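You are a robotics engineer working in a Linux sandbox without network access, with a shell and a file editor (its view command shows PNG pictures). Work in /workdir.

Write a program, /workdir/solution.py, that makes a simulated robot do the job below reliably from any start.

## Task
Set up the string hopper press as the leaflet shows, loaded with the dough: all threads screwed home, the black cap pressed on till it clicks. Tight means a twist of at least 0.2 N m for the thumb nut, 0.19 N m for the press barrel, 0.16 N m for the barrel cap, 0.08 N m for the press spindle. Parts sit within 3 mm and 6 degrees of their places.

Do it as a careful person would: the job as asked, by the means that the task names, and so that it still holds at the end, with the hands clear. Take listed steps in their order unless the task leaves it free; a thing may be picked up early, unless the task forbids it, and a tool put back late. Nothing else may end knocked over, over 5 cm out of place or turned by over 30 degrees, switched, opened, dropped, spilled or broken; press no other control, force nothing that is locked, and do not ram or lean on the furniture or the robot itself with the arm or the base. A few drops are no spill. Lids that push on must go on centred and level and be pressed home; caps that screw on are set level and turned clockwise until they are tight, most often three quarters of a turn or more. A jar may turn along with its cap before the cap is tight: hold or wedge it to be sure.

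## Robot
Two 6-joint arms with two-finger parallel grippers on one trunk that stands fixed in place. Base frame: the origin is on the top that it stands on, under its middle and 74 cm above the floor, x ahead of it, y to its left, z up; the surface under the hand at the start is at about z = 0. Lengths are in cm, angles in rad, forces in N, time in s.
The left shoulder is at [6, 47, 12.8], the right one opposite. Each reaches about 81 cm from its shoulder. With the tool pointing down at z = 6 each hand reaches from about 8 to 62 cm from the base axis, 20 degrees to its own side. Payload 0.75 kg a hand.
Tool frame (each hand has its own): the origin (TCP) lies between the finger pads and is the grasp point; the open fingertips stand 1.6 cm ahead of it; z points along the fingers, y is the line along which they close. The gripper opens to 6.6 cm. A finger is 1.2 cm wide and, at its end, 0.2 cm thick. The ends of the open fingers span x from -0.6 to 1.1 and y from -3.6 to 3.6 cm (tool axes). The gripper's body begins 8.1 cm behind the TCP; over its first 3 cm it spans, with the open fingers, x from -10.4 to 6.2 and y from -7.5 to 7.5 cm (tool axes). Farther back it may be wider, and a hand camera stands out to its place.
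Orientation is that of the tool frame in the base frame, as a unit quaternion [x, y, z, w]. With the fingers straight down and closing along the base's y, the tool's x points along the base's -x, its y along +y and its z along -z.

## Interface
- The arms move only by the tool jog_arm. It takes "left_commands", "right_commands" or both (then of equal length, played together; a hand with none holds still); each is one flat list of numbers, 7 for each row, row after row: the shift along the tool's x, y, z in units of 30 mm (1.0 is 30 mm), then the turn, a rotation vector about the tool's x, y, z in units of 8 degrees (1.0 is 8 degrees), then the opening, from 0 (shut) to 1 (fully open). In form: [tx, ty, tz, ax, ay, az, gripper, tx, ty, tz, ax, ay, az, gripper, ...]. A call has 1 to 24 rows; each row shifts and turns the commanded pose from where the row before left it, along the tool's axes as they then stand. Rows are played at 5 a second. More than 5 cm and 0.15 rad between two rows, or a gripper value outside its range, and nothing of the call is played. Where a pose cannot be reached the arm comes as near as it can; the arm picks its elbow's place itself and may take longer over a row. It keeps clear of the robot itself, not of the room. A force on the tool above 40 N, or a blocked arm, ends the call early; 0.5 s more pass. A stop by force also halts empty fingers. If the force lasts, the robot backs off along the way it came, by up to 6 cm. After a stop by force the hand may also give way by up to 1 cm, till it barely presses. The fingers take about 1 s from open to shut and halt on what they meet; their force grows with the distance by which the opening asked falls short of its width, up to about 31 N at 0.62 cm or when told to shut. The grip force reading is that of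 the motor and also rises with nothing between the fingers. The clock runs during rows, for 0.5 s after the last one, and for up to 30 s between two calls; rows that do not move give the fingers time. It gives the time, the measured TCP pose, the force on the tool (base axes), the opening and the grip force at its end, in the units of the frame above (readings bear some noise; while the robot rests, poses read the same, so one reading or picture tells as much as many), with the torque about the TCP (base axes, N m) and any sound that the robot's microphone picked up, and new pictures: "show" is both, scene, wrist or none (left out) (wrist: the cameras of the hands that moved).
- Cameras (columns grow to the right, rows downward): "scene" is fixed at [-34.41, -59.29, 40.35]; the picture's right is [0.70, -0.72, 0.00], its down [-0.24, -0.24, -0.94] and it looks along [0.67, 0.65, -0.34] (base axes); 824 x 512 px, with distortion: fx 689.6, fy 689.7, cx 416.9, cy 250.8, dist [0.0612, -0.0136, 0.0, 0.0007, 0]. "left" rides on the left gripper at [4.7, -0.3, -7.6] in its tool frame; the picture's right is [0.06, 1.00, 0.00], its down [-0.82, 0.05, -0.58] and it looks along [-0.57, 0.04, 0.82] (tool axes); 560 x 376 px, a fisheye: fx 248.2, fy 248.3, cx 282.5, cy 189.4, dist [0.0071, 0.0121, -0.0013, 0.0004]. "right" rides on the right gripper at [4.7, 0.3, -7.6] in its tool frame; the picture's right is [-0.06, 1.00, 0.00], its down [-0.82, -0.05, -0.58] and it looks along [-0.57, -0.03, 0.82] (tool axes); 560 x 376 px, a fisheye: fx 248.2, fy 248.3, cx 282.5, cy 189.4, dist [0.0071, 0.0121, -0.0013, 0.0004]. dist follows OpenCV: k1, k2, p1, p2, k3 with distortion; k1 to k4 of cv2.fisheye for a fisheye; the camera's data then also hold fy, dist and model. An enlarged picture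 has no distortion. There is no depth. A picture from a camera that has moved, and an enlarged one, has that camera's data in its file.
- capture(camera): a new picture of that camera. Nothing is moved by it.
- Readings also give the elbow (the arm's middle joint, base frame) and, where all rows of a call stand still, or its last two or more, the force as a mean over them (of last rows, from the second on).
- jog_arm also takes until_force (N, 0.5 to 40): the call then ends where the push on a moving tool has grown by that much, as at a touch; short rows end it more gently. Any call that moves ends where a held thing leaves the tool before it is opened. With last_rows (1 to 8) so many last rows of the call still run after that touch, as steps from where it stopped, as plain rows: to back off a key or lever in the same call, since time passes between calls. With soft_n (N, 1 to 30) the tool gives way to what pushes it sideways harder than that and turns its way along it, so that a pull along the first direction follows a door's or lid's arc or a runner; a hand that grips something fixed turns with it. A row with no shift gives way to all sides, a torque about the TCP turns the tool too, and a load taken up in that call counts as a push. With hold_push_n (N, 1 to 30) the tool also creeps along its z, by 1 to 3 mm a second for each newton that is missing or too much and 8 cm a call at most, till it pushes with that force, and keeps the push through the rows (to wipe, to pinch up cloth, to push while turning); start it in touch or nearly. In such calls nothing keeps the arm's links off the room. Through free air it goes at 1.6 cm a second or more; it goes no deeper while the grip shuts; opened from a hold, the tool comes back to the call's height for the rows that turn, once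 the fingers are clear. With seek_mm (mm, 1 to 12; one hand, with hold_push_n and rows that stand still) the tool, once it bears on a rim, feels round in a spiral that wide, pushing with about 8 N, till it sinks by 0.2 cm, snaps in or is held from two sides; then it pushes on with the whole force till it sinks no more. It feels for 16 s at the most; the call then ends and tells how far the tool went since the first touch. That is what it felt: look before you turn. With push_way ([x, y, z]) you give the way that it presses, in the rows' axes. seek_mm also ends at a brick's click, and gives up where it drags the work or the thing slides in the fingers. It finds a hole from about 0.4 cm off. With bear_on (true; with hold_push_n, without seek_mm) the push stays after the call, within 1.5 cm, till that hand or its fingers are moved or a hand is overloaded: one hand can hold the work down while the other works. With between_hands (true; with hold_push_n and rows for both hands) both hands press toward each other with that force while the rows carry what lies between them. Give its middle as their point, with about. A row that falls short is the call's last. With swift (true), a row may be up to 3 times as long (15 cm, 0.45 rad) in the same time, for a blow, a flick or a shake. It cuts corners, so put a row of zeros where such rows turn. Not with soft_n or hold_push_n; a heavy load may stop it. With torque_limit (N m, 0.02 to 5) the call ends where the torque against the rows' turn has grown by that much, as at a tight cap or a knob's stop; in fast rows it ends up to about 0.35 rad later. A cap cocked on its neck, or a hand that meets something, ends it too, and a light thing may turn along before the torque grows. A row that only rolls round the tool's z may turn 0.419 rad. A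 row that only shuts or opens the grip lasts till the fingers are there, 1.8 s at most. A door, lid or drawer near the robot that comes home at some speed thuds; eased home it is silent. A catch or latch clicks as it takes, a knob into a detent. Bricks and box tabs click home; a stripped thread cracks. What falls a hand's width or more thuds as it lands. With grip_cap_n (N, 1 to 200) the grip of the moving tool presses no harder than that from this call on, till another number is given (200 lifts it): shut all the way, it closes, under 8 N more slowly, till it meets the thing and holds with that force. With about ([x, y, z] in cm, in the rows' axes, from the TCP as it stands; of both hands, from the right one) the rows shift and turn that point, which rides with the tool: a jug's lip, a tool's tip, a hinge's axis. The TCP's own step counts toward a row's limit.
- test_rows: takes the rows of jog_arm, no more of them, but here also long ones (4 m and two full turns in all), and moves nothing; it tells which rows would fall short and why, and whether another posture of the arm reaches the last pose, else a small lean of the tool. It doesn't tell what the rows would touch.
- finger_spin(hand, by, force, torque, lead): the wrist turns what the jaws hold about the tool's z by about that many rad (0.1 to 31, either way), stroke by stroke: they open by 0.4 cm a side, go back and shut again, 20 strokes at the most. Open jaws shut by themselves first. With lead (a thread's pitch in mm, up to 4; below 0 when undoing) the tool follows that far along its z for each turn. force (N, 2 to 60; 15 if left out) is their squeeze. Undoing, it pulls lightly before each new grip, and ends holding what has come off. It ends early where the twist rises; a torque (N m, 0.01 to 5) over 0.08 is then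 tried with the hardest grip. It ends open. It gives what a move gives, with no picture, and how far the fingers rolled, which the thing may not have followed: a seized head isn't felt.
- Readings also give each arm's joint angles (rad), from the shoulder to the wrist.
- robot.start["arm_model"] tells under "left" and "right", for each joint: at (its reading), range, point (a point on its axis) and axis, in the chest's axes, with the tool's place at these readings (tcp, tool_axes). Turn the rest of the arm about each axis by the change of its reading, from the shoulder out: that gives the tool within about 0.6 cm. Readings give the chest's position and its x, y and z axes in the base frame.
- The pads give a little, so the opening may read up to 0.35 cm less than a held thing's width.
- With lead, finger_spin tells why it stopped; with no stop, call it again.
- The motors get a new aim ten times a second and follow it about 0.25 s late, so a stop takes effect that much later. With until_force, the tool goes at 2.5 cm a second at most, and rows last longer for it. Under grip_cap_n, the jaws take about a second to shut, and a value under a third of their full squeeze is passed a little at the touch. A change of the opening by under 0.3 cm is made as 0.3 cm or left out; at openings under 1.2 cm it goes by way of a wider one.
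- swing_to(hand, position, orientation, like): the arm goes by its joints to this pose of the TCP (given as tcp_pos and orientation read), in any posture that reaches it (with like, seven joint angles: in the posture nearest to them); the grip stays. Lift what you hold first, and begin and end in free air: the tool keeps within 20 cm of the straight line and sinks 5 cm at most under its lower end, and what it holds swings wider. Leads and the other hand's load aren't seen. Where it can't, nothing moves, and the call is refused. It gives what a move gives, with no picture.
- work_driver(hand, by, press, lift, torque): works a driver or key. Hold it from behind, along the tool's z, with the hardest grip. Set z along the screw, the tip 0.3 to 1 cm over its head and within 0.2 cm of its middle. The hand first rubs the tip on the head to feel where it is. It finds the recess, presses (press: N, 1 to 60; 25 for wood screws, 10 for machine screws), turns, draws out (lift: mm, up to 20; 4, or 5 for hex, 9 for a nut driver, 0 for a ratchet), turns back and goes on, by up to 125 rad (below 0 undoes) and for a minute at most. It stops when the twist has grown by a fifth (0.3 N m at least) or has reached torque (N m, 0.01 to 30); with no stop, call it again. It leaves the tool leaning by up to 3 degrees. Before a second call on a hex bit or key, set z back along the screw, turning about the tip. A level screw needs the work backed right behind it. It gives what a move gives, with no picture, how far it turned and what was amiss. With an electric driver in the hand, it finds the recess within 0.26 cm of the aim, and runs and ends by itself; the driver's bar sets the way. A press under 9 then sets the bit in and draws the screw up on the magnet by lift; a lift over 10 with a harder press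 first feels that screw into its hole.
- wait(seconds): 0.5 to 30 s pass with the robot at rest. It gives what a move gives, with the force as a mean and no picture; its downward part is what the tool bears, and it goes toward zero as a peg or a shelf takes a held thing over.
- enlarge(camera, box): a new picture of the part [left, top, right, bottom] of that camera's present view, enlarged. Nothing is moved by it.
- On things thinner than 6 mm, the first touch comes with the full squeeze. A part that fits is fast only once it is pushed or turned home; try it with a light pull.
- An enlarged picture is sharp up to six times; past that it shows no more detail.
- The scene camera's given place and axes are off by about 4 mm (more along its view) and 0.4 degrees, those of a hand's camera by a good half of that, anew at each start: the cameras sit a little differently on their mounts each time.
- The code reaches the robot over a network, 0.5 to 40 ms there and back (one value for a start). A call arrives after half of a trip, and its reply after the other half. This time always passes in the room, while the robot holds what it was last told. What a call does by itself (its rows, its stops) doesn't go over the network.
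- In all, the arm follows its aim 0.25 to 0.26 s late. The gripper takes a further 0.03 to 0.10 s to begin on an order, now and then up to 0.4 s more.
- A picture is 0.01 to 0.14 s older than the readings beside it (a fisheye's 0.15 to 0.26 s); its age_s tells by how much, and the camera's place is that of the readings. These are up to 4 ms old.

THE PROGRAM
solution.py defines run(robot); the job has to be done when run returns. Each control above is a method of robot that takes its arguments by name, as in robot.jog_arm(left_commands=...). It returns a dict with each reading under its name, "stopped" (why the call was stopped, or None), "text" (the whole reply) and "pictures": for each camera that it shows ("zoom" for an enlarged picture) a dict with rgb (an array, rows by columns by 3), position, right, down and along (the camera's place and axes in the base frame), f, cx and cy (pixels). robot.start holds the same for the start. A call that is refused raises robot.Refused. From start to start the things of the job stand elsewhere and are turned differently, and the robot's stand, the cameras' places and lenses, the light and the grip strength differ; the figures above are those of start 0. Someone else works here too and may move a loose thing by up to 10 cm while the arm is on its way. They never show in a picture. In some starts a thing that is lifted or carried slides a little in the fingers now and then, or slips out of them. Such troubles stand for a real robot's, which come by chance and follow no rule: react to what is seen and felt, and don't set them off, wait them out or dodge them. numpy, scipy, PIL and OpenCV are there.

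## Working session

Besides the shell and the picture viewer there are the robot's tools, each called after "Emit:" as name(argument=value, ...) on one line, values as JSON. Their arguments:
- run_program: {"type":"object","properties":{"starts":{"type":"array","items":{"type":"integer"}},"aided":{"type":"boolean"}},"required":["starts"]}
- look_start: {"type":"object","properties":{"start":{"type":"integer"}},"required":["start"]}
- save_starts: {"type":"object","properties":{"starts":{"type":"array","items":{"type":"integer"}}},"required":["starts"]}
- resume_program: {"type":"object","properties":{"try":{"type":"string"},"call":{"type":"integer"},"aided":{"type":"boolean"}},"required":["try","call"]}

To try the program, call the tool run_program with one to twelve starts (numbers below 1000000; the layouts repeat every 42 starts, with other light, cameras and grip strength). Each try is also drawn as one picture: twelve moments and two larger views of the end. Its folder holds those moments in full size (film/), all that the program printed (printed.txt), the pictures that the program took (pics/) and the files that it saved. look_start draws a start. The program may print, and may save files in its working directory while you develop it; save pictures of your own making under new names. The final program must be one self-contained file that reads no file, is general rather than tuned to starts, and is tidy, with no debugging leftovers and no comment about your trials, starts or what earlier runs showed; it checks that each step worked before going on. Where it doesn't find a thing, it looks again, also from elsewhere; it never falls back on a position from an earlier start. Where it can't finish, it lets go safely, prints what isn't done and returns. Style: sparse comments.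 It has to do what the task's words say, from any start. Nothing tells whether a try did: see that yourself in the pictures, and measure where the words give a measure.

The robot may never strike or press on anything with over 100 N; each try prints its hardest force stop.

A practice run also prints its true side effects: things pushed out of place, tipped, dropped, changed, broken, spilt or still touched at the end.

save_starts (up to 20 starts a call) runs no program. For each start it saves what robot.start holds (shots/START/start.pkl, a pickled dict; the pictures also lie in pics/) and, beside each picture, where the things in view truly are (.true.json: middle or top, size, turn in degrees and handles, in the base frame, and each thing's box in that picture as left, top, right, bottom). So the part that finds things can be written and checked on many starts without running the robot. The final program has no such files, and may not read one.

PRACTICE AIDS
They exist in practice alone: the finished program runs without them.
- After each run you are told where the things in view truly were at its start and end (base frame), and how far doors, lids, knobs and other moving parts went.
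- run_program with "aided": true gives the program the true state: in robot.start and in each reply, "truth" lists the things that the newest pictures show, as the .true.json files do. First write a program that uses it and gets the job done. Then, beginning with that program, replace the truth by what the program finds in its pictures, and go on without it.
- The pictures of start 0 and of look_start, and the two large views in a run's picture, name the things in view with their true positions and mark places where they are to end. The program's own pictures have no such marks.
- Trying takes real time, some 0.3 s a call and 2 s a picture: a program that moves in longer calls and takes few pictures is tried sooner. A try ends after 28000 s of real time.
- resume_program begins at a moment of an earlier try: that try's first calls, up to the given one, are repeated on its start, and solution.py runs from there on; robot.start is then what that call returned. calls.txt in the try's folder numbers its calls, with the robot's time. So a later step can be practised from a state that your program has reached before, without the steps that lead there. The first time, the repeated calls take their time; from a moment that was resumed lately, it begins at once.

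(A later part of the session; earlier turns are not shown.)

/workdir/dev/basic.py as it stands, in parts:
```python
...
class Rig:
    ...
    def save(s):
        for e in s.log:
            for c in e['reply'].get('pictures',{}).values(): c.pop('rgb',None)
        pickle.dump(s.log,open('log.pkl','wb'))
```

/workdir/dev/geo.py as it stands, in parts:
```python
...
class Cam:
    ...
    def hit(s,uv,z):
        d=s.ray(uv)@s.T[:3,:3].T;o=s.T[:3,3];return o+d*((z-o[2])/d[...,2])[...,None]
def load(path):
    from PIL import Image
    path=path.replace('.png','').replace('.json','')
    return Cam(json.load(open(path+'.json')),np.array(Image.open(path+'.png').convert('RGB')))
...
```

Emit:
run_program(starts=[0,1,3,4,7,8,9,10,12,14,16,19])

```text
start 0: the program crashed; ended at 0 s after 0 calls; force stops 0; side effects: none; picture: runs/004_start0/film.png
truly, at the start (base frame, cm): press base middle [29.8, 6.9, 4.5], turned -94.0 degrees; steel saucer middle [35.3, 46.9, 1.9], turned -170.0 degrees; press bridge middle [46.0, 37.5, 2.6], turned -90.0 degrees; steel disc middle [27.2, -33.9, 1.5], turned 85.0 degrees; star disc middle [5.6, 30.9, 0.6], turned 0.0 degrees; ribbon disc middle [13.3, 21.5, 0.6], turned 101.0 degrees; noodle disc middle [26.4, 32.4, 1.5], turned -112.0 degrees; dough roll middle [36.8, -25.1, 3.3], turned 2.0 degrees; press piston middle [38.2, -35.7, 2.1], turned 51.0 degrees; hand wheel middle [35.2, -16.5, 1.7], turned -90.0 degrees; thumb nut middle [33.5, 31.5, 1.8], turned 90.0 degrees; thumb nut middle [42.7, 25.1, 1.8], turned -3.0 degrees; press barrel middle [44.4, -14.0, 3.6], turned 49.0 degrees; barrel cap middle [51.2, -23.2, 2.4], turned 133.0 degrees; press spindle middle [20.2, -31.5, 2.1], turned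 -166.0 degrees; wheel cap middle [19.5, -22.2, 1.2], turned -180.0 degrees
truly, at the end (base frame, cm): press base middle [29.8, 6.9, 4.5], turned -94.0 degrees; steel saucer middle [35.3, 46.9, 1.9], turned -170.0 degrees; press bridge middle [46.0, 37.5, 2.6], turned -90.0 degrees; steel disc middle [27.2, -33.9, 1.5], turned 85.0 degrees; star disc middle [5.6, 30.9, 0.6], turned 0.0 degrees; ribbon disc middle [13.3, 21.5, 0.6], turned 101.0 degrees; noodle disc middle [26.4, 32.4, 1.5], turned -112.0 degrees; dough roll middle [36.8, -25.1, 3.3], turned 2.0 degrees; press piston middle [38.2, -35.7, 2.1], turned 51.0 degrees; hand wheel middle [35.2, -16.5, 1.7], turned -90.0 degrees; thumb nut middle [33.5, 31.5, 1.8], turned 90.0 degrees; thumb nut middle [42.7, 25.1, 1.8], turned -3.0 degrees; press barrel middle [44.4, -14.0, 3.6], turned 49.0 degrees; barrel cap middle [51.2, -23.2, 2.4], turned 133.0 degrees; press spindle middle [20.2, -31.5, 2.1], turned -166.0 degrees; wheel cap middle [19.5, -22.2, 1.2], turned -180.0 degrees
Traceback (most recent call last):
  File "solution.py", line 48, in run
    tr=robot.start['truth']
       ~~~~~~~~~~~^^^^^^^^^
KeyError: 'truth'

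start 1: the program crashed; ended at 0 s after 0 calls; force stops 0; side effects: none; picture: runs/004_start1/film.png
truly, at the start (base frame, cm): press base middle [35.8, -4.1, 4.5], turned -97.0 degrees; steel saucer middle [28.7, 37.9, 1.9], turned -122.0 degrees; press bridge middle [46.0, 27.5, 2.6], turned -90.0 degrees; steel disc middle [33.5, -45.3, 1.4], turned -25.0 degrees; star disc middle [9.0, 21.7, 0.6], turned -31.0 degrees; ribbon disc middle [13.5, 31.7, 0.6], turned -40.0 degrees; noodle disc middle [27.3, 14.4, 1.5], turned -69.0 degrees; dough roll middle [15.9, -35.9, 1.6], turned 88.0 degrees; press piston middle [24.5, -44.8, 2.3], turned -167.0 degrees; hand wheel middle [47.1, -33.5, 1.7], turned -175.0 degrees; thumb nut middle [34.6, 22.1, 1.8], turned 117.0 degrees; thumb nut middle [43.4, 13.1, 1.8], turned -167.0 degrees; press barrel middle [39.1, -23.1, 3.6], turned 157.0 degrees; barrel cap middle [20.6, -23.1, 2.6], turned 145.0 degrees; press spindle middle [21.2, -30.8, 2.2], turned -106.0 degrees; wheel cap middle [28.0, -23.4, 1.7], turned 62.0 degrees
truly, at the end (base frame, cm): press base middle [35.8, -4.1, 4.5], turned -97.0 degrees; steel saucer middle [28.7, 37.9, 1.9], turned -122.0 degrees; press bridge middle [46.0, 27.5, 2.6], turned -90.0 degrees; steel disc middle [33.5, -45.3, 1.4], turned -25.0 degrees; star disc middle [9.0, 21.7, 0.6], turned -31.0 degrees; ribbon disc middle [13.5, 31.7, 0.6], turned -40.0 degrees; noodle disc middle [27.3, 14.4, 1.5], turned -69.0 degrees; dough roll middle [15.9, -35.9, 1.6], turned 88.0 degrees; press piston middle [24.5, -44.8, 2.3], turned -167.0 degrees; hand wheel middle [47.1, -33.5, 1.7], turned -175.0 degrees; thumb nut middle [34.6, 22.1, 1.8],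 turned 117.0 degrees; thumb nut middle [43.4, 13.1, 1.8], turned -167.0 degrees; press barrel middle [39.1, -23.1, 3.6], turned 157.0 degrees; barrel cap middle [20.6, -23.1, 2.6], turned 145.0 degrees; press spindle middle [21.2, -30.8, 2.2], turned -106.0 degrees; wheel cap middle [28.0, -23.4, 1.7], turned 62.0 degrees
Traceback (most recent call last):
  File "solution.py", line 48, in run
    tr=robot.start['truth']
       ~~~~~~~~~~~^^^^^^^^^
KeyError: 'truth'

start 3: the program crashed; ended at 0 s after 0 calls; force stops 0; side effects: none; picture: runs/004_start3/film.png
truly, at the start (base frame, cm): press base middle [37.7, -4.0, 4.5], turned 10.0 degrees; steel saucer middle [29.2, 32.6, 1.9], turned -171.0 degrees; press bridge middle [46.0, 27.5, 2.6], turned -90.0 degrees; steel disc middle [20.9, -20.0, 1.5], turned 126.0 degrees; star disc middle [5.2, 28.6, 0.6], turned 129.0 degrees; ribbon disc middle [6.5, 15.7, 0.6], turned 126.0 degrees; noodle disc middle [14.1, 17.2, 0.6], turned 107.0 degrees; dough roll middle [38.8, -36.7, 3.3], turned -3.0 degrees; press piston middle [22.3, -45.8, 2.1], turned -145.0 degrees; hand wheel middle [35.6, -22.3, 1.7], turned 67.0 degrees; thumb nut middle [35.9, 23.4, 1.8], turned -55.0 degrees; thumb nut middle [37.3, 14.2, 1.8], turned 173.0 degrees; press barrel middle [45.3, -22.7, 5.2], turned 90.0 degrees; barrel cap middle [45.3, -31.5, 2.6], turned 90.0 degrees; press spindle middle [26.8, -36.8, 2.2], turned 8.0 degrees; wheel cap middle [37.5, -42.9, 1.7], turned -105.0 degrees
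truly, at the end (base frame, cm): press base middle [37.7, -4.0, 4.5], turned 10.0 degrees; steel saucer middle [29.2, 32.6, 1.9], turned -171.0 degrees; press bridge middle [46.0, 27.5, 2.6], turned -90.0 degrees; steel disc middle [20.9, -20.0, 1.5], turned 126.0 degrees; star disc middle [5.2, 28.6, 0.6], turned 129.0 degrees; ribbon disc middle [6.5, 15.7, 0.6], turned 126.0 degrees; noodle disc middle [14.1, 17.2, 0.6], turned 107.0 degrees; dough roll middle [38.8, -36.7, 3.3], turned -3.0 degrees; press piston middle [22.3, -45.8, 2.1], turned -145.0 degrees; hand wheel middle [35.6, -22.3, 1.7], turned 67.0 degrees; thumb nut middle [35.9, 23.4, 1.8], turned -55.0 degrees; thumb nut middle [37.3, 14.2, 1.8], turned 173.0 degrees; press barrel middle [45.3, -22.7, 5.2], turned 90.0 degrees; barrel cap middle [45.3, -31.5, 2.6], turned 90.0 degrees; press spindle middle [26.8, -36.8, 2.2], turned 8.0 degrees; wheel cap middle [37.5, -42.9, 1.7], turned -105.0 degrees
Traceback (most recent call last):
  File "solution.py", line 48, in run
    tr=robot.start['truth']
       ~~~~~~~~~~~^^^^^^^^^
KeyError: 'truth'

start 4: the program crashed; ended at 0 s after 0 calls; force stops 0; side effects: none; picture: runs/004_start4/film.png
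truly, at the start (base frame, cm): press base middle [34.6, -3.5, 4.5], turned -88.0 degrees; steel saucer middle [35.5, 29.5, 1.9], turned -146.0 degrees; press bridge middle [46.0, 27.5, 2.6], turned -90.0 degrees; steel disc middle [30.8, -43.3, 1.5], turned 15.0 degrees; star disc middle [20.1, 15.3, 1.3], turned 176.0 degrees; ribbon disc middle [21.3, 23.5, 1.5], turned 72.0 degrees; noodle disc middle [12.0, 33.7, 0.6], turned 111.0 degrees; dough roll middle [24.8, -21.9, 3.3], turned -57.0 degrees; press piston middle [38.1, -44.1, 2.3], turned 79.0 degrees; hand wheel middle [34.3, -24.2, 1.7], turned -96.0 degrees; thumb nut middle [32.6, 19.7, 1.8], turned -81.0 degrees; thumb nut middle [47.9, 10.1, 1.8], turned 43.0 degrees; press barrel middle [45.4, -24.4, 3.6], turned -179.0 degrees; barrel cap middle [43.8, -32.3, 2.6], turned 87.0 degrees; press spindle middle [22.3, -41.2, 2.2], turned -26.0 degrees; wheel cap middle [43.1, -17.5, 1.0], turned 174.0 degrees
truly, at the end (base frame, cm): press base middle [34.6, -3.5, 4.5], turned -88.0 degrees; steel saucer middle [35.5, 29.5, 1.9], turned -146.0 degrees; press bridge middle [46.0, 27.5, 2.6], turned -90.0 degrees; steel disc middle [30.8, -43.3, 1.5], turned 15.0 degrees; star disc middle [20.1, 15.3, 1.3], turned 176.0 degrees; ribbon disc middle [21.3, 23.5, 1.5], turned 72.0 degrees; noodle disc middle [12.0, 33.7, 0.6], turned 111.0 degrees; dough roll middle [24.8, -21.9, 3.3], turned -57.0 degrees; press piston middle [38.1, -44.1, 2.3], turned 79.0 degrees; hand wheel middle [34.3, -24.2, 1.7], turned -96.0 degrees; thumb nut middle [32.6, 19.7, 1.8], turned -81.0 degrees; thumb nut middle [47.9, 10.1, 1.8], turned 43.0 degrees; press barrel middle [45.4, -24.4, 3.6], turned -179.0 degrees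; barrel cap middle [43.8, -32.3, 2.6], turned 87.0 degrees; press spindle middle [22.3, -41.2, 2.2], turned -26.0 degrees; wheel cap middle [43.1, -17.5, 1.0], turned 174.0 degrees
Traceback (most recent call last):
  File "solution.py", line 48, in run
    tr=robot.start['truth']
       ~~~~~~~~~~~^^^^^^^^^
KeyError: 'truth'

start 7: the program crashed; ended at 0 s after 0 calls; force stops 0; side effects: none; picture: runs/004_start7/film.png
truly, at the start (base frame, cm): press base middle [30.4, 6.8, 4.5], turned -179.0 degrees; steel saucer middle [33.7, 45.5, 1.9], turned 12.0 degrees; press bridge middle [45.9, 36.1, 2.6], turned -89.0 degrees; steel disc middle [21.1, -13.7, 1.5], turned 59.0 degrees; star disc middle [13.9, 29.5, 0.6], turned 61.0 degrees; ribbon disc middle [22.9, 34.4, 1.5], turned 129.0 degrees; noodle disc middle [11.8, 20.4, 0.6], turned 135.0 degrees; dough roll middle [27.8, -4.9, 2.6], turned -126.0 degrees; press piston middle [34.5, -8.1, 2.1], turned 146.0 degrees; hand wheel middle [34.0, -20.8, 1.7], turned 89.0 degrees; thumb nut middle [36.9, 30.0, 1.8], turned 74.0 degrees; thumb nut middle [37.8, 21.6, 1.8], turned 72.0 degrees; press barrel middle [44.9, -14.4, 5.2], turned 85.0 degrees; barrel cap middle [47.3, -25.4, 2.6], turned -22.0 degrees; press spindle middle [38.4, -32.1, 2.2], turned -66.0 degrees; wheel cap middle [33.6, -30.9, 1.7], turned 161.0 degrees
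truly, at the end (base frame, cm): press base middle [30.4, 6.8, 4.5], turned -179.0 degrees; steel saucer middle [33.7, 45.5, 1.9], turned 12.0 degrees; press bridge middle [45.9, 36.1, 2.6], turned -89.0 degrees; steel disc middle [21.1, -13.7, 1.5], turned 59.0 degrees; star disc middle [13.9, 29.5, 0.6], turned 61.0 degrees; ribbon disc middle [22.9, 34.4, 1.5], turned 129.0 degrees; noodle disc middle [11.8, 20.4, 0.6], turned 135.0 degrees; dough roll middle [27.8, -4.9, 2.6], turned -126.0 degrees; press piston middle [34.5, -8.1, 2.1], turned 146.0 degrees; hand wheel middle [34.0, -20.8, 1.7], turned 89.0 degrees; thumb nut middle [36.9, 30.0, 1.8], turned 74.0 degrees; thumb nut middle [37.8, 21.6, 1.8], turned 72.0 degrees; press barrel middle [44.9, -14.4, 5.2], turned 85.0 degrees; barrel cap middle [47.3, -25.4, 2.6], turned -22.0 degrees; press spindle middle [38.4, -32.1, 2.2], turned -66.0 degrees; wheel cap middle [33.6, -30.9, 1.7], turned 161.0 degrees
Traceback (most recent call last):
  File "solution.py", line 48, in run
    tr=robot.start['truth']
       ~~~~~~~~~~~^^^^^^^^^
KeyError: 'truth'

start 8: the program crashed; ended at 0 s after 0 calls; force stops 0; side effects: none; picture: runs/004_start8/film.png
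truly, at the start (base frame, cm): press base middle [33.7, 6.1, 4.5], turned -90.0 degrees; steel saucer middle [34.5, 42.0, 1.9], turned -90.0 degrees; press bridge middle [46.0, 37.5, 2.6], turned -90.0 degrees; steel disc middle [19.6, -24.4, 1.2], turned -107.0 degrees; star disc middle [13.8, 34.2, 0.6], turned 85.0 degrees; ribbon disc middle [15.9, 25.2, 0.6], turned 68.0 degrees; noodle disc middle [28.9, 21.9, 1.5], turned -163.0 degrees; dough roll middle [33.9, -22.7, 3.3], turned -105.0 degrees; press piston middle [24.5, -36.3, 1.9], turned 34.0 degrees; hand wheel middle [36.4, -13.6, 1.7], turned 171.0 degrees; thumb nut middle [37.4, 32.0, 1.8], turned -152.0 degrees; thumb nut middle [40.3, 18.5, 1.4], turned 1.0 degrees; press barrel middle [45.3, -12.7, 5.2], turned 90.0 degrees; barrel cap middle [45.2, -23.6, 2.6], turned 128.0 degrees; press spindle middle [13.3, -19.0, 1.3], turned 28.0 degrees; wheel cap middle [33.2, -32.1, 1.7], turned 93.0 degrees
truly, at the end (base frame, cm): press base middle [33.7, 6.1, 4.5], turned -90.0 degrees; steel saucer middle [34.5, 42.0, 1.9], turned -90.0 degrees; press bridge middle [46.0, 37.5, 2.6], turned -90.0 degrees; steel disc middle [19.6, -24.4, 1.2], turned -107.0 degrees; star disc middle [13.8, 34.2, 0.6], turned 85.0 degrees; ribbon disc middle [15.9, 25.2, 0.6], turned 68.0 degrees; noodle disc middle [28.9, 21.9, 1.5], turned -163.0 degrees; dough roll middle [33.9, -22.7, 3.3], turned -105.0 degrees; press piston middle [24.5, -36.3, 1.9], turned 34.0 degrees; hand wheel middle [36.4, -13.6, 1.7], turned 171.0 degrees; thumb nut middle [37.4, 32.0, 1.8], turned -152.0 degrees; thumb nut middle [40.3, 18.5, 1.4], turned 1.0 degrees; press barrel middle [45.3, -12.7, 5.2], turned 90.0 degrees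; barrel cap middle [45.2, -23.6, 2.6], turned 128.0 degrees; press spindle middle [13.3, -19.0, 1.3], turned 28.0 degrees; wheel cap middle [33.2, -32.1, 1.7], turned 93.0 degrees
Traceback (most recent call last):
  File "solution.py", line 48, in run
    tr=robot.start['truth']
       ~~~~~~~~~~~^^^^^^^^^
KeyError: 'truth'

start 9: the program crashed; ended at 0 s after 0 calls; force stops 0; side effects: none; picture: runs/004_start9/film.png
truly, at the start (base frame, cm): press base middle [33.1, 5.9, 4.5], turned 9.0 degrees; steel saucer middle [35.1, 48.3, 1.9], turned 15.0 degrees; press bridge middle [46.0, 37.5, 2.6], turned -90.0 degrees; steel disc middle [25.3, -8.7, 1.5], turned 79.0 degrees; star disc middle [15.3, 20.9, 0.6], turned -24.0 degrees; ribbon disc middle [27.0, 24.9, 1.5], turned 174.0 degrees; noodle disc middle [4.2, 30.2, 0.6], turned 168.0 degrees; dough roll middle [41.8, -39.5, 1.6], turned 179.0 degrees; press piston middle [21.7, -31.6, 2.3], turned -31.0 degrees; hand wheel middle [35.2, -16.5, 1.7], turned -90.0 degrees; thumb nut middle [30.4, 35.4, 1.8], turned 1.0 degrees; thumb nut middle [35.9, 21.3, 1.8], turned 62.0 degrees; press barrel middle [45.7, -17.0, 3.6], turned 128.0 degrees; barrel cap middle [29.0, -27.5, 2.6], turned 170.0 degrees; press spindle middle [39.5, -6.8, 1.5], turned 21.0 degrees; wheel cap middle [51.5, -32.2, 1.2], turned 46.0 degrees
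truly, at the end (base frame, cm): press base middle [33.1, 5.9, 4.5], turned 9.0 degrees; steel saucer middle [35.1, 48.3, 1.9], turned 15.0 degrees; press bridge middle [46.0, 37.5, 2.6], turned -90.0 degrees; steel disc middle [25.3, -8.7, 1.5], turned 79.0 degrees; star disc middle [15.3, 20.9, 0.6], turned -24.0 degrees; ribbon disc middle [27.0, 24.9, 1.5], turned 174.0 degrees; noodle disc middle [4.2, 30.2, 0.6], turned 168.0 degrees; dough roll middle [41.8, -39.5, 1.6], turned 179.0 degrees; press piston middle [21.7, -31.6, 2.3], turned -31.0 degrees; hand wheel middle [35.2, -16.5, 1.7], turned -90.0 degrees; thumb nut middle [30.4, 35.4, 1.8], turned 1.0 degrees; thumb nut middle [35.9, 21.3, 1.8], turned 62.0 degrees; press barrel middle [45.7, -17.0, 3.6], turned 128.0 degrees; barrel cap middle [29.0, -27.5, 2.6], turned 170.0 degrees; press spindle middle [39.5, -6.8, 1.5], turned 21.0 degrees; wheel cap middle [51.5, -32.2, 1.2], turned 46.0 degrees
Traceback (most recent call last):
  File "solution.py", line 48, in run
    tr=robot.start['truth']
       ~~~~~~~~~~~^^^^^^^^^
KeyError: 'truth'

start 10: the program crashed; ended at 0 s after 0 calls; force stops 0; side effects: none; picture: runs/004_start10/film.png
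truly, at the start (base frame, cm): press base middle [34.8, -3.9, 4.5], turned -90.0 degrees; steel saucer middle [32.1, 34.6, 1.9], turned 103.0 degrees; press bridge middle [46.0, 27.5, 2.6], turned -90.0 degrees; steel disc middle [19.9, -21.5, 1.2], turned 67.0 degrees; star disc middle [25.5, 24.4, 1.5], turned 95.0 degrees; ribbon disc middle [10.9, 14.5, 0.6], turned 172.0 degrees; noodle disc middle [10.7, 32.0, 0.6], turned -84.0 degrees; dough roll middle [24.6, -28.9, 3.3], turned -171.0 degrees; press piston middle [41.4, -35.2, 2.3], turned -24.0 degrees; hand wheel middle [20.3, -39.0, 1.7], turned -56.0 degrees; thumb nut middle [34.8, 21.1, 1.8], turned -94.0 degrees; thumb nut middle [44.0, 14.0, 1.8], turned 175.0 degrees; press barrel middle [45.3, -20.5, 3.6], turned 38.0 degrees; barrel cap middle [51.1, -33.6, 2.4], turned 39.0 degrees; press spindle middle [44.8, -45.2, 2.1], turned -70.0 degrees; wheel cap middle [30.6, -44.9, 1.7], turned -150.0 degrees
truly, at the end (base frame, cm): press base middle [34.8, -3.9, 4.5], turned -90.0 degrees; steel saucer middle [32.1, 34.6, 1.9], turned 103.0 degrees; press bridge middle [46.0, 27.5, 2.6], turned -90.0 degrees; steel disc middle [19.9, -21.5, 1.2], turned 67.0 degrees; star disc middle [25.5, 24.4, 1.5], turned 95.0 degrees; ribbon disc middle [10.9, 14.5, 0.6], turned 172.0 degrees; noodle disc middle [10.7, 32.0, 0.6], turned -84.0 degrees; dough roll middle [24.6, -28.9, 3.3], turned -171.0 degrees; press piston middle [41.4, -35.2, 2.3], turned -24.0 degrees; hand wheel middle [20.3, -39.0, 1.7], turned -56.0 degrees; thumb nut middle [34.8, 21.1, 1.8], turned -94.0 degrees; thumb nut middle [44.0, 14.0, 1.8], turned 175.0 degrees; press barrel middle [45.3, -20.5, 3.6], turned 38.0 degrees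; barrel cap middle [51.1, -33.6, 2.4], turned 39.0 degrees; press spindle middle [44.8, -45.2, 2.1], turned -70.0 degrees; wheel cap middle [30.6, -44.9, 1.7], turned -150.0 degrees
Traceback (most recent call last):
  File "solution.py", line 48, in run
    tr=robot.start['truth']
       ~~~~~~~~~~~^^^^^^^^^
KeyError: 'truth'

start 12: the program crashed; ended at 0 s after 0 calls; force stops 0; side effects: none; picture: runs/004_start12/film.png
truly, at the start (base frame, cm): press base middle [35.5, 6.8, 4.5], turned -90.0 degrees; steel saucer middle [31.5, 41.4, 1.9], turned -171.0 degrees; press bridge middle [41.0, 37.5, 2.6], turned -90.0 degrees; steel disc middle [20.9, -9.8, 1.5], turned 33.0 degrees; star disc middle [-0.4, 22.9, 0.6], turned -155.0 degrees; ribbon disc middle [18.7, 44.1, 1.5], turned -49.0 degrees; noodle disc middle [9.3, 27.8, 0.6], turned 135.0 degrees; dough roll middle [20.5, -24.3, 3.3], turned -21.0 degrees; press piston middle [44.6, -31.6, 2.3], turned -27.0 degrees; hand wheel middle [30.2, -16.5, 1.7], turned -90.0 degrees; thumb nut middle [29.6, 32.5, 1.8], turned 128.0 degrees; thumb nut middle [40.8, 22.2, 1.8], turned -32.0 degrees; press barrel middle [41.0, -16.7, 3.6], turned 96.0 degrees; barrel cap middle [28.2, -36.3, 2.3], turned 129.0 degrees; press spindle middle [31.0, -26.8, 2.2], turned -179.0 degrees; wheel cap middle [10.6, -9.6, 1.0], turned 112.0 degrees
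truly, at the end (base frame, cm): press base middle [35.5, 6.8, 4.5], turned -90.0 degrees; steel saucer middle [31.5, 41.4, 1.9], turned -171.0 degrees; press bridge middle [41.0, 37.5, 2.6], turned -90.0 degrees; steel disc middle [20.9, -9.8, 1.5], turned 33.0 degrees; star disc middle [-0.4, 22.9, 0.6], turned -155.0 degrees; ribbon disc middle [18.7, 44.1, 1.5], turned -49.0 degrees; noodle disc middle [9.3, 27.8, 0.6], turned 135.0 degrees; dough roll middle [20.5, -24.3, 3.3], turned -21.0 degrees; press piston middle [44.6, -31.6, 2.3], turned -27.0 degrees; hand wheel middle [30.2, -16.5, 1.7], turned -90.0 degrees; thumb nut middle [29.6, 32.5, 1.8], turned 128.0 degrees; thumb nut middle [40.8, 22.2, 1.8], turned -32.0 degrees; press barrel middle [41.0, -16.7, 3.6], turned 96.0 degrees; barrel cap middle [28.2, -36.3, 2.3], turned 129.0 degrees; press spindle middle [31.0, -26.8, 2.2], turned -179.0 degrees; wheel cap middle [10.6, -9.6, 1.0], turned 112.0 degrees
Traceback (most recent call last):
  File "solution.py", line 48, in run
    tr=robot.start['truth']
       ~~~~~~~~~~~^^^^^^^^^
KeyError: 'truth'

start 14: the program crashed; ended at 0 s after 0 calls; force stops 0; side effects: none; picture: runs/004_start14/film.png
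truly, at the start (base frame, cm): press base middle [39.5, 5.6, 4.5], turned -92.0 degrees; steel saucer middle [34.0, 48.5, 1.8], turned 94.0 degrees; press bridge middle [46.0, 37.5, 2.6], turned -90.0 degrees; steel disc middle [38.5, -33.1, 1.5], turned -78.0 degrees; star disc middle [15.4, 23.4, 0.6], turned -110.0 degrees; ribbon disc middle [20.7, 35.4, 1.5], turned -180.0 degrees; noodle disc middle [26.4, 35.5, 1.5], turned 171.0 degrees; dough roll middle [26.7, -33.9, 3.3], turned 49.0 degrees; press piston middle [33.1, -25.0, 2.3], turned 3.0 degrees; hand wheel middle [35.2, -16.5, 1.7], turned -90.0 degrees; thumb nut middle [38.4, 40.2, 1.8], turned 1.0 degrees; thumb nut middle [42.5, 19.1, 1.3], turned -178.0 degrees; press barrel middle [46.4, -14.9, 3.6], turned -112.0 degrees; barrel cap middle [45.3, -21.5, 2.6], turned 90.0 degrees; press spindle middle [49.2, -32.1, 2.2], turned 28.0 degrees; wheel cap middle [19.5, -13.4, 0.8], turned -59.0 degrees
truly, at the end (base frame, cm): press base middle [39.5, 5.6, 4.5], turned -92.0 degrees; steel saucer middle [34.0, 48.5, 1.8], turned 94.0 degrees; press bridge middle [46.0, 37.5, 2.6], turned -90.0 degrees; steel disc middle [38.5, -33.1, 1.5], turned -78.0 degrees; star disc middle [15.4, 23.4, 0.6], turned -110.0 degrees; ribbon disc middle [20.7, 35.4, 1.5], turned -180.0 degrees; noodle disc middle [26.4, 35.5, 1.5], turned 171.0 degrees; dough roll middle [26.7, -33.9, 3.3], turned 49.0 degrees; press piston middle [33.1, -25.0, 2.3], turned 3.0 degrees; hand wheel middle [35.2, -16.5, 1.7], turned -90.0 degrees; thumb nut middle [38.4, 40.2, 1.8], turned 1.0 degrees; thumb nut middle [42.5, 19.1, 1.3], turned -178.0 degrees; press barrel middle [46.4, -14.9, 3.6], turned -112.0 degrees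; barrel cap middle [45.3, -21.5, 2.6], turned 90.0 degrees; press spindle middle [49.2, -32.1, 2.2], turned 28.0 degrees; wheel cap middle [19.5, -13.4, 0.8], turned -59.0 degrees
Traceback (most recent call last):
  File "solution.py", line 48, in run
    tr=robot.start['truth']
       ~~~~~~~~~~~^^^^^^^^^
KeyError: 'truth'

start 16: the program crashed; ended at 0 s after 0 calls; force stops 0; side effects: none; picture: runs/004_start16/film.png
truly, at the start (base frame, cm): press base middle [38.7, 1.7, 4.5], turned -95.0 degrees; steel saucer middle [32.7, 39.0, 1.9], turned -67.0 degrees; press bridge middle [46.0, 32.5, 2.6], turned -90.0 degrees; steel disc middle [21.4, -23.2, 1.5], turned 163.0 degrees; star disc middle [19.9, 22.8, 1.2], turned -171.0 degrees; ribbon disc middle [10.6, 28.2, 0.6], turned 130.0 degrees; noodle disc middle [19.1, 15.5, 1.1], turned -35.0 degrees; dough roll middle [19.9, -30.2, 3.3], turned -1.0 degrees; press piston middle [27.0, -37.9, 2.3], turned -6.0 degrees; hand wheel middle [32.8, -22.2, 1.7], turned -83.0 degrees; thumb nut middle [34.9, 28.3, 1.8], turned 18.0 degrees; thumb nut middle [35.7, 20.8, 1.8], turned -64.0 degrees; press barrel middle [42.4, -24.3, 3.6], turned 110.0 degrees; barrel cap middle [50.9, -34.4, 2.3], turned 22.0 degrees; press spindle middle [38.0, -40.5, 1.6], turned -75.0 degrees; wheel cap middle [21.0, -37.0, 1.7], turned -58.0 degrees
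truly, at the end (base frame, cm): press base middle [38.7, 1.7, 4.5], turned -95.0 degrees; steel saucer middle [32.7, 39.0, 1.9], turned -67.0 degrees; press bridge middle [46.0, 32.5, 2.6], turned -90.0 degrees; steel disc middle [21.4, -23.2, 1.5], turned 163.0 degrees; star disc middle [19.9, 22.8, 1.2], turned -171.0 degrees; ribbon disc middle [10.6, 28.2, 0.6], turned 130.0 degrees; noodle disc middle [19.1, 15.5, 1.1], turned -35.0 degrees; dough roll middle [19.9, -30.2, 3.3], turned -1.0 degrees; press piston middle [27.0, -37.9, 2.3], turned -6.0 degrees; hand wheel middle [32.8, -22.2, 1.7], turned -83.0 degrees; thumb nut middle [34.9, 28.3, 1.8], turned 18.0 degrees; thumb nut middle [35.7, 20.8, 1.8], turned -64.0 degrees; press barrel middle [42.4, -24.3, 3.6], turned 110.0 degrees; barrel cap middle [50.9, -34.4, 2.3], turned 22.0 degrees; press spindle middle [38.0, -40.5, 1.6], turned -75.0 degrees; wheel cap middle [21.0, -37.0, 1.7], turned -58.0 degrees
Traceback (most recent call last):
  File "solution.py", line 48, in run
    tr=robot.start['truth']
       ~~~~~~~~~~~^^^^^^^^^
KeyError: 'truth'

start 19: the program crashed; ended at 0 s after 0 calls; force stops 0; side effects: none; picture: runs/004_start19/film.png
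truly, at the start (base frame, cm): press base middle [30.7, -2.3, 4.5], turned -177.0 degrees; steel saucer middle [34.4, 38.9, 1.7], turned 81.0 degrees; press bridge middle [46.0, 27.5, 2.6], turned -90.0 degrees; steel disc middle [33.9, -44.3, 1.5], turned -75.0 degrees; star disc middle [10.3, 14.7, 0.6], turned 123.0 degrees; ribbon disc middle [27.6, 23.2, 1.5], turned -159.0 degrees; noodle disc middle [10.3, 24.7, 0.6], turned 125.0 degrees; dough roll middle [36.5, -18.3, 3.3], turned 83.0 degrees; press piston middle [22.4, -31.7, 2.3], turned -180.0 degrees; hand wheel middle [35.2, -26.5, 1.7], turned -90.0 degrees; thumb nut middle [24.2, 38.9, 1.2], turned -113.0 degrees; thumb nut middle [46.9, 11.6, 1.8], turned 21.0 degrees; press barrel middle [47.6, -7.6, 2.7], turned -101.0 degrees; barrel cap middle [45.3, -31.5, 2.6], turned 90.0 degrees; press spindle middle [25.2, -25.1, 2.2], turned 49.0 degrees; wheel cap middle [29.0, -36.6, 1.7], turned 106.0 degrees
truly, at the end (base frame, cm): press base middle [30.7, -2.3, 4.5], turned -177.0 degrees; steel saucer middle [34.4, 38.9, 1.7], turned 81.0 degrees; press bridge middle [46.0, 27.5, 2.6], turned -90.0 degrees; steel disc middle [33.9, -44.3, 1.5], turned -75.0 degrees; star disc middle [10.3, 14.7, 0.6], turned 123.0 degrees; ribbon disc middle [27.6, 23.2, 1.5], turned -159.0 degrees; noodle disc middle [10.3, 24.7, 0.6], turned 125.0 degrees; dough roll middle [36.5, -18.3, 3.3], turned 83.0 degrees; press piston middle [22.4, -31.7, 2.3], turned -180.0 degrees; hand wheel middle [35.2, -26.5, 1.7], turned -90.0 degrees; thumb nut middle [24.2, 38.9, 1.2], turned -113.0 degrees; thumb nut middle [46.9, 11.6, 1.8], turned 21.0 degrees; press barrel middle [47.6, -7.6, 2.7], turned -101.0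 degrees; barrel cap middle [45.3, -31.5, 2.6], turned 90.0 degrees; press spindle middle [25.2, -25.1, 2.2], turned 49.0 degrees; wheel cap middle [29.0, -36.6, 1.7], turned 106.0 degrees
Traceback (most recent call last):
  File "solution.py", line 48, in run
    tr=robot.start['truth']
       ~~~~~~~~~~~^^^^^^^^^
KeyError: 'truth'
```

```bash
cd /workdir; ls runs; du -sh runs; df -h /workdir | tail -1
```

```text
001_start0
003_start0
004_start0
004_start1
004_start10
004_start12
004_start14
004_start16
004_start19
004_start3
004_start4
004_start7
004_start8
004_start9
87M	runs
/dev/vda        252G  1.5G   80G   2% /
```

```bash
cd /workdir; rm -rf runs/004_*
```

```text
(no output)
```

Emit:
run_program(starts=[1,4,7,8,14,19], aided=true)

```text
start 1: the program ran to its end; ended at 81 s after 64 calls; force stops 1, the hardest at 44 N; side effects: none; picture: runs/005_start1/film.png
truly, at the start (base frame, cm): press base middle [35.8, -4.1, 4.5], turned -97.0 degrees; steel saucer middle [28.7, 37.9, 1.9], turned -122.0 degrees; press bridge middle [46.0, 27.5, 2.6], turned -90.0 degrees; steel disc middle [33.5, -45.3, 1.4], turned -25.0 degrees; star disc middle [9.0, 21.7, 0.6], turned -31.0 degrees; ribbon disc middle [13.5, 31.7, 0.6], turned -40.0 degrees; noodle disc middle [27.3, 14.4, 1.5], turned -69.0 degrees; dough roll middle [15.9, -35.9, 1.6], turned 88.0 degrees; press piston middle [24.5, -44.8, 2.3], turned -167.0 degrees; hand wheel middle [47.1, -33.5, 1.7], turned -175.0 degrees; thumb nut middle [34.6, 22.1, 1.8], turned 117.0 degrees; thumb nut middle [43.4, 13.1, 1.8], turned -167.0 degrees; press barrel middle [39.1, -23.1, 3.6], turned 157.0 degrees; barrel cap middle [20.6, -23.1, 2.6], turned 145.0 degrees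; press spindle middle [21.2, -30.8, 2.2], turned -106.0 degrees; wheel cap middle [28.0, -23.4, 1.7], turned 62.0 degrees
truly, at the end (base frame, cm): press base middle [35.8, -4.1, 4.5], turned -97.0 degrees; steel saucer middle [28.7, 37.9, 1.9], turned -122.0 degrees; press bridge middle [46.0, 27.5, 2.6], turned -90.0 degrees; steel disc middle [33.5, -45.3, 1.4], turned -25.0 degrees; star disc middle [9.0, 21.7, 0.6], turned -31.0 degrees; ribbon disc middle [13.5, 31.7, 0.6], turned -40.0 degrees; noodle disc middle [27.3, 14.4, 1.5], turned -69.0 degrees; dough roll middle [15.9, -35.9, 1.6], turned 88.0 degrees; press piston middle [24.5, -44.8, 2.3], turned -167.0 degrees; hand wheel middle [47.1, -33.5, 1.7], turned -175.0 degrees; thumb nut middle [34.6, 22.1, 1.8], turned 117.0 degrees; thumb nut middle [43.4, 13.1, 1.8], turned -167.0 degrees; press barrel middle [39.1, -23.1, 3.6], turned 157.0 degrees; barrel cap middle [20.6, -23.1, 2.6], turned 145.0 degrees; press spindle middle [21.2, -30.8, 2.2], turned -106.0 degrees; wheel cap middle [28.0, -23.4, 1.7], turned 62.0 degrees
STOP stopped in row 3 (left hand): the arm was blocked (upper arm on something outside); the commanded pose is now the measured one
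STOP stopped in row 9 (left hand): the force on the tool passed its limit at 44 N (the readings are from after the stop); the commanded pose is now the measured one

start 4: the program ran to its end; ended at 79 s after 64 calls; force stops 0; side effects: none; picture: runs/005_start4/film.png
truly, at the start (base frame, cm): press base middle [34.6, -3.5, 4.5], turned -88.0 degrees; steel saucer middle [35.5, 29.5, 1.9], turned -146.0 degrees; press bridge middle [46.0, 27.5, 2.6], turned -90.0 degrees; steel disc middle [30.8, -43.3, 1.5], turned 15.0 degrees; star disc middle [20.1, 15.3, 1.3], turned 176.0 degrees; ribbon disc middle [21.3, 23.5, 1.5], turned 72.0 degrees; noodle disc middle [12.0, 33.7, 0.6], turned 111.0 degrees; dough roll middle [24.8, -21.9, 3.3], turned -57.0 degrees; press piston middle [38.1, -44.1, 2.3], turned 79.0 degrees; hand wheel middle [34.3, -24.2, 1.7], turned -96.0 degrees; thumb nut middle [32.6, 19.7, 1.8], turned -81.0 degrees; thumb nut middle [47.9, 10.1, 1.8], turned 43.0 degrees; press barrel middle [45.4, -24.4, 3.6], turned -179.0 degrees; barrel cap middle [43.8, -32.3, 2.6], turned 87.0 degrees; press spindle middle [22.3, -41.2, 2.2], turned -26.0 degrees; wheel cap middle [43.1, -17.5, 1.0], turned 174.0 degrees
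truly, at the end (base frame, cm): press base middle [34.6, -3.5, 4.5], turned -88.0 degrees; steel saucer middle [35.5, 29.5, 1.9], turned -146.0 degrees; press bridge middle [46.0, 27.5, 2.6], turned -90.0 degrees; steel disc middle [30.8, -43.3, 1.5], turned 15.0 degrees; star disc middle [20.1, 15.3, 1.3], turned 176.0 degrees; ribbon disc middle [21.3, 23.5, 1.5], turned 72.0 degrees; noodle disc middle [12.0, 33.7, 0.6], turned 111.0 degrees; dough roll middle [24.8, -21.9, 3.3], turned -57.0 degrees; press piston middle [38.1, -44.1, 2.3], turned 79.0 degrees; hand wheel middle [34.3, -24.2, 1.7], turned -96.0 degrees; thumb nut middle [32.6, 19.7, 1.8], turned -81.0 degrees; thumb nut middle [47.9, 10.1, 1.8], turned 43.0 degrees; press barrel middle [45.4, -24.4, 3.6], turned -179.0 degrees; barrel cap middle [43.8, -32.3, 2.6], turned 87.0 degrees; press spindle middle [22.3, -41.2, 2.2], turned -26.0 degrees; wheel cap middle [43.1, -17.5, 1.0], turned 174.0 degrees

start 7: the program ran to its end; ended at 84 s after 66 calls; force stops 0; side effects: none; picture: runs/005_start7/film.png
truly, at the start (base frame, cm): press base middle [30.4, 6.8, 4.5], turned -179.0 degrees; steel saucer middle [33.7, 45.5, 1.9], turned 12.0 degrees; press bridge middle [45.9, 36.1, 2.6], turned -89.0 degrees; steel disc middle [21.1, -13.7, 1.5], turned 59.0 degrees; star disc middle [13.9, 29.5, 0.6], turned 61.0 degrees; ribbon disc middle [22.9, 34.4, 1.5], turned 129.0 degrees; noodle disc middle [11.8, 20.4, 0.6], turned 135.0 degrees; dough roll middle [27.8, -4.9, 2.6], turned -126.0 degrees; press piston middle [34.5, -8.1, 2.1], turned 146.0 degrees; hand wheel middle [34.0, -20.8, 1.7], turned 89.0 degrees; thumb nut middle [36.9, 30.0, 1.8], turned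 74.0 degrees; thumb nut middle [37.8, 21.6, 1.8], turned 72.0 degrees; press barrel middle [44.9, -14.4, 5.2], turned 85.0 degrees; barrel cap middle [47.3, -25.4, 2.6], turned -22.0 degrees; press spindle middle [38.4, -32.1, 2.2], turned -66.0 degrees; wheel cap middle [33.6, -30.9, 1.7], turned 161.0 degrees
truly, at the end (base frame, cm): press base middle [30.4, 6.8, 4.5], turned -179.0 degrees; steel saucer middle [33.7, 45.5, 1.9], turned 12.0 degrees; press bridge middle [45.9, 36.1, 2.6], turned -89.0 degrees; steel disc middle [21.1, -13.7, 1.5], turned 59.0 degrees; star disc middle [13.9, 29.5, 0.6], turned 61.0 degrees; ribbon disc middle [22.9, 34.4, 1.5], turned 129.0 degrees; noodle disc middle [11.8, 20.4, 0.6], turned 135.0 degrees; dough roll middle [27.8, -4.9, 2.6], turned -126.0 degrees; press piston middle [34.5, -8.1, 2.1], turned 146.0 degrees; hand wheel middle [34.0, -20.8, 1.7], turned 89.0 degrees; thumb nut middle [36.9, 30.0, 1.8], turned 74.0 degrees; thumb nut middle [37.8, 21.6, 1.8], turned 72.0 degrees; press barrel middle [44.9, -14.4, 5.2], turned 85.0 degrees; barrel cap middle [47.3, -25.4, 2.6], turned -22.0 degrees; press spindle middle [38.4, -32.1, 2.2], turned -66.0 degrees; wheel cap middle [33.6, -30.9, 1.7], turned 161.0 degrees

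start 8: the program ran to its end; ended at 81 s after 64 calls; force stops 0; side effects: none; picture: runs/005_start8/film.png
truly, at the start (base frame, cm): press base middle [33.7, 6.1, 4.5], turned -90.0 degrees; steel saucer middle [34.5, 42.0, 1.9], turned -90.0 degrees; press bridge middle [46.0, 37.5, 2.6], turned -90.0 degrees; steel disc middle [19.6, -24.4, 1.2], turned -107.0 degrees; star disc middle [13.8, 34.2, 0.6], turned 85.0 degrees; ribbon disc middle [15.9, 25.2, 0.6], turned 68.0 degrees; noodle disc middle [28.9, 21.9, 1.5], turned -163.0 degrees; dough roll middle [33.9, -22.7, 3.3], turned -105.0 degrees; press piston middle [24.5, -36.3, 1.9], turned 34.0 degrees; hand wheel middle [36.4, -13.6, 1.7], turned 171.0 degrees; thumb nut middle [37.4, 32.0, 1.8], turned -152.0 degrees; thumb nut middle [40.3, 18.5, 1.4], turned 1.0 degrees; press barrel middle [45.3, -12.7, 5.2], turned 90.0 degrees; barrel cap middle [45.2, -23.6, 2.6], turned 128.0 degrees; press spindle middle [13.3, -19.0, 1.3], turned 28.0 degrees; wheel cap middle [33.2, -32.1, 1.7], turned 93.0 degrees
truly, at the end (base frame, cm): press base middle [33.7, 6.1, 4.5], turned -90.0 degrees; steel saucer middle [34.5, 42.0, 1.9], turned -90.0 degrees; press bridge middle [46.0, 37.5, 2.6], turned -90.0 degrees; steel disc middle [19.6, -24.4, 1.2], turned -107.0 degrees; star disc middle [13.8, 34.2, 0.6], turned 85.0 degrees; ribbon disc middle [15.9, 25.2, 0.6], turned 68.0 degrees; noodle disc middle [28.9, 21.9, 1.5], turned -163.0 degrees; dough roll middle [33.9, -22.7, 3.3], turned -105.0 degrees; press piston middle [24.5, -36.3, 1.9], turned 34.0 degrees; hand wheel middle [36.4, -13.6, 1.7], turned 171.0 degrees; thumb nut middle [37.4, 32.0, 1.8],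 turned -152.0 degrees; thumb nut middle [40.3, 18.5, 1.4], turned 1.0 degrees; press barrel middle [45.3, -12.7, 5.2], turned 90.0 degrees; barrel cap middle [45.2, -23.6, 2.6], turned 128.0 degrees; press spindle middle [13.3, -19.0, 1.3], turned 28.0 degrees; wheel cap middle [33.2, -32.1, 1.7], turned 93.0 degrees

start 14: the program ran to its end; ended at 82 s after 66 calls; force stops 0; side effects: none; picture: runs/005_start14/film.png
truly, at the start (base frame, cm): press base middle [39.5, 5.6, 4.5], turned -92.0 degrees; steel saucer middle [34.0, 48.5, 1.8], turned 94.0 degrees; press bridge middle [46.0, 37.5, 2.6], turned -90.0 degrees; steel disc middle [38.5, -33.1, 1.5], turned -78.0 degrees; star disc middle [15.4, 23.4, 0.6], turned -110.0 degrees; ribbon disc middle [20.7, 35.4, 1.5], turned -180.0 degrees; noodle disc middle [26.4, 35.5, 1.5], turned 171.0 degrees; dough roll middle [26.7, -33.9, 3.3], turned 49.0 degrees; press piston middle [33.1, -25.0, 2.3], turned 3.0 degrees; hand wheel middle [35.2, -16.5, 1.7], turned -90.0 degrees; thumb nut middle [38.4, 40.2, 1.8], turned 1.0 degrees; thumb nut middle [42.5, 19.1, 1.3], turned -178.0 degrees; press barrel middle [46.4, -14.9, 3.6], turned -112.0 degrees; barrel cap middle [45.3, -21.5, 2.6], turned 90.0 degrees; press spindle middle [49.2, -32.1, 2.2], turned 28.0 degrees; wheel cap middle [19.5, -13.4, 0.8], turned -59.0 degrees
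truly, at the end (base frame, cm): press base middle [39.5, 5.6, 4.5], turned -92.0 degrees; press bridge middle [46.0, 37.5, 2.6], turned -90.0 degrees; steel disc middle [38.5, -33.1, 1.5], turned -78.0 degrees; star disc middle [15.4, 23.4, 0.6], turned -110.0 degrees; ribbon disc middle [20.7, 35.4, 1.5], turned -180.0 degrees; noodle disc middle [26.4, 35.5, 1.5], turned 171.0 degrees; dough roll middle [26.7, -33.9, 3.3], turned 49.0 degrees; press piston middle [33.1, -25.0, 2.3], turned 3.0 degrees; hand wheel middle [35.2, -16.5, 1.7], turned -90.0 degrees; thumb nut middle [38.4, 40.2, 1.8], turned 1.0 degrees; thumb nut middle [42.5, 19.1, 1.3], turned -178.0 degrees; press barrel middle [46.4, -14.9, 3.6], turned -112.0 degrees; barrel cap middle [45.3, -21.5, 2.6], turned 90.0 degrees; press spindle middle [49.2, -32.1, 2.2], turned 28.0 degrees; wheel cap middle [19.5, -13.4, 0.8], turned -59.0 degrees; bridge board middle [35.5, 34.0, 1.0], turned -90.0 degrees

start 19: the program ran to its end; ended at 80 s after 66 calls; force stops 1, the hardest at 52 N; side effects: none; picture: runs/005_start19/film.png
truly, at the start (base frame, cm): press base middle [30.7, -2.3, 4.5], turned -177.0 degrees; steel saucer middle [34.4, 38.9, 1.7], turned 81.0 degrees; press bridge middle [46.0, 27.5, 2.6], turned -90.0 degrees; steel disc middle [33.9, -44.3, 1.5], turned -75.0 degrees; star disc middle [10.3, 14.7, 0.6], turned 123.0 degrees; ribbon disc middle [27.6, 23.2, 1.5], turned -159.0 degrees; noodle disc middle [10.3, 24.7, 0.6], turned 125.0 degrees; dough roll middle [36.5, -18.3, 3.3], turned 83.0 degrees; press piston middle [22.4, -31.7, 2.3], turned -180.0 degrees; hand wheel middle [35.2, -26.5, 1.7], turned -90.0 degrees; thumb nut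 middle [24.2, 38.9, 1.2], turned -113.0 degrees; thumb nut middle [46.9, 11.6, 1.8], turned 21.0 degrees; press barrel middle [47.6, -7.6, 2.7], turned -101.0 degrees; barrel cap middle [45.3, -31.5, 2.6], turned 90.0 degrees; press spindle middle [25.2, -25.1, 2.2], turned 49.0 degrees; wheel cap middle [29.0, -36.6, 1.7], turned 106.0 degrees
truly, at the end (base frame, cm): press base middle [30.7, -2.3, 4.5], turned -177.0 degrees; steel saucer middle [34.4, 38.9, 1.7], turned 81.0 degrees; press bridge middle [46.0, 27.5, 2.6], turned -90.0 degrees; steel disc middle [33.9, -44.3, 1.5], turned -75.0 degrees; star disc middle [10.3, 14.7, 0.6], turned 123.0 degrees; ribbon disc middle [27.6, 23.2, 1.5], turned -159.0 degrees; noodle disc middle [10.3, 24.7, 0.6], turned 125.0 degrees; dough roll middle [36.5, -18.3, 3.3], turned 83.0 degrees; press piston middle [22.4, -31.7, 2.3], turned -180.0 degrees; hand wheel middle [35.2, -26.5, 1.7], turned -90.0 degrees; thumb nut middle [24.2, 38.9, 1.2], turned -113.0 degrees; thumb nut middle [46.9, 11.6, 1.8], turned 21.0 degrees; press barrel middle [47.6, -7.6, 2.7], turned -101.0 degrees; barrel cap middle [45.3, -31.5, 2.6], turned 90.0 degrees; press spindle middle [25.2, -25.1, 2.2], turned 49.0 degrees; wheel cap middle [29.0, -36.6, 1.7], turned 106.0 degrees
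STOP stopped in row 6 (left hand): the arm was blocked (upper arm on something outside); the commanded pose is now the measured one
STOP stopped in row 3 (left hand): the arm was blocked; the commanded pose is now the measured one
STOP stopped in row 11 (left hand): the force on the tool passed its limit at 52 N (the readings are from after the stop); the commanded pose is now the measured one
```

```bash
cd /workdir; ls runs; for d in runs/005*; do stat -c '%y %n' $d/solution.py $d/log.pkl; done
```

```text
001_start0
003_start0
005_start1
005_start14
005_start19
005_start4
005_start7
005_start8
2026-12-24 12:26:30.696405691 +0000 runs/005_start1/solution.py
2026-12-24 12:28:23.689558232 +0000 runs/005_start1/log.pkl
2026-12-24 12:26:32.320643150 +0000 runs/005_start14/solution.py
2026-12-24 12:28:27.969927407 +0000 runs/005_start14/log.pkl
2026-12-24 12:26:29.977253110 +0000 runs/005_start19/solution.py
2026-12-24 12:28:24.102126757 +0000 runs/005_start19/log.pkl
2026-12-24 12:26:51.998662247 +0000 runs/005_start4/solution.py
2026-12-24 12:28:44.638292733 +0000 runs/005_start4/log.pkl
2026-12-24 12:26:31.147309760 +0000 runs/005_start7/solution.py
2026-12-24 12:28:30.969800258 +0000 runs/005_start7/log.pkl
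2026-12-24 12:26:55.715265126 +0000 runs/005_start8/solution.py
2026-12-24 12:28:46.638104824 +0000 runs/005_start8/log.pkl
```

```bash
cd /workdir; python3 - <<'EOF'
import pickle,numpy as np
for s in (1,19):
    L=pickle.load(open(f'/workdir/runs/005_start{s}/log.pkl','rb'))
    for i,e in enumerate(L):
        if e['reply'].get('stopped'):
            l=e['last'];print(s,e['n'],e['cmd']['left'][0],l['left_tcp_pos'],l['left_elbow'],l['left_joint angles'],e['reply']['stopped'][:90])
import sys;sys.path.insert(0,'dev')
from geo import *
np.set_printoptions(precision=1,suppress=True)
c=load('/workdir/shots/1/pics/000_scene');print(c.hit([[898-824,186],[950-824,380],[1450-824,8]],0))
c=load('/workdir/shots/10/pics/000_scene');print(c.hit([[105,1162-1024],[122,1518-1024],[625,1072-1024]],0))
c=load('/workdir/shots/3/pics/000_scene');print(c.hit([[853-824,611-512]],0))
c=load('/workdir/shots/0/pics/000_scene');print(c.hit([[350,174],[25,300]],0))
c=load('/workdir/shots/12/pics/000_scene');print(c.hit([[390,189],[112,253],[806,380]],0))
EOF
python3 - <<'EOF'
from PIL import Image
im=Image.open('/workdir/runs/005_start1/film.png').crop((0,0,1280,600));im.save('/tmp/a.png')
EOF
```

```text
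1 31 [ 9.  21.7 13. ] [14.17, 43.65, 15.19] [-13.32, 54.39, 35.4] [0.365, -0.937, 0.0, 2.515, 0.01, 1.592, -0.778] stopped in row 3 (left hand): the arm was blocked (upper arm on something outside); the co
1 33 [30. 35. 25.] [23.26, 52.21, 21.19] [-4.21, 43.39, 41.4] [-0.339, -0.559, 0.0, 2.138, 0.04, 1.618, -0.672] stopped in row 9 (left hand): the force on the tool passed its limit at 44 N (the readings
19 29 [10.3 14.7 13. ] [21.64, 37.9, 13.82] [-3.51, 52.11, 41.4] [0.496, -0.555, 0.0, 2.384, 0.03, 1.321, -0.262] stopped in row 6 (left hand): the arm was blocked (upper arm on something outside); the co
19 31 [10.3 24.7 13. ] [20.32, 39.66, 13.44] [-5.2, 52.3, 40.81] [0.44, -0.613, 0.0, 2.431, 0.028, 1.354, -0.302] stopped in row 3 (left hand): the arm was blocked; the commanded pose is now the measured 
19 33 [30. 35. 25.] [27.74, 51.66, 21.3] [-0.1, 45.39, 42.68] [-0.264, -0.403, 0.0, 2.026, 0.058, 1.593, -0.007] stopped in row 11 (left hand): the force on the tool passed its limit at 52 N (the reading
[[ 72.7  58.   -0. ]
 [ 31.4  58.2   0. ]
 [ 68.6 -64.8   0. ]]
[[ 71.6  56.6   0. ]
 [ -6.5  57.2   0. ]
 [ 72.4 -67.1   0. ]]
[[72.5 57.7  0. ]]
[[73.7 68.6  0. ]
 [-7.8 43.6  0. ]]
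[[ 67.1  65.2   0. ]
 [-11.6  66.    0. ]
 [ 67.2 -56.4   0. ]]
```

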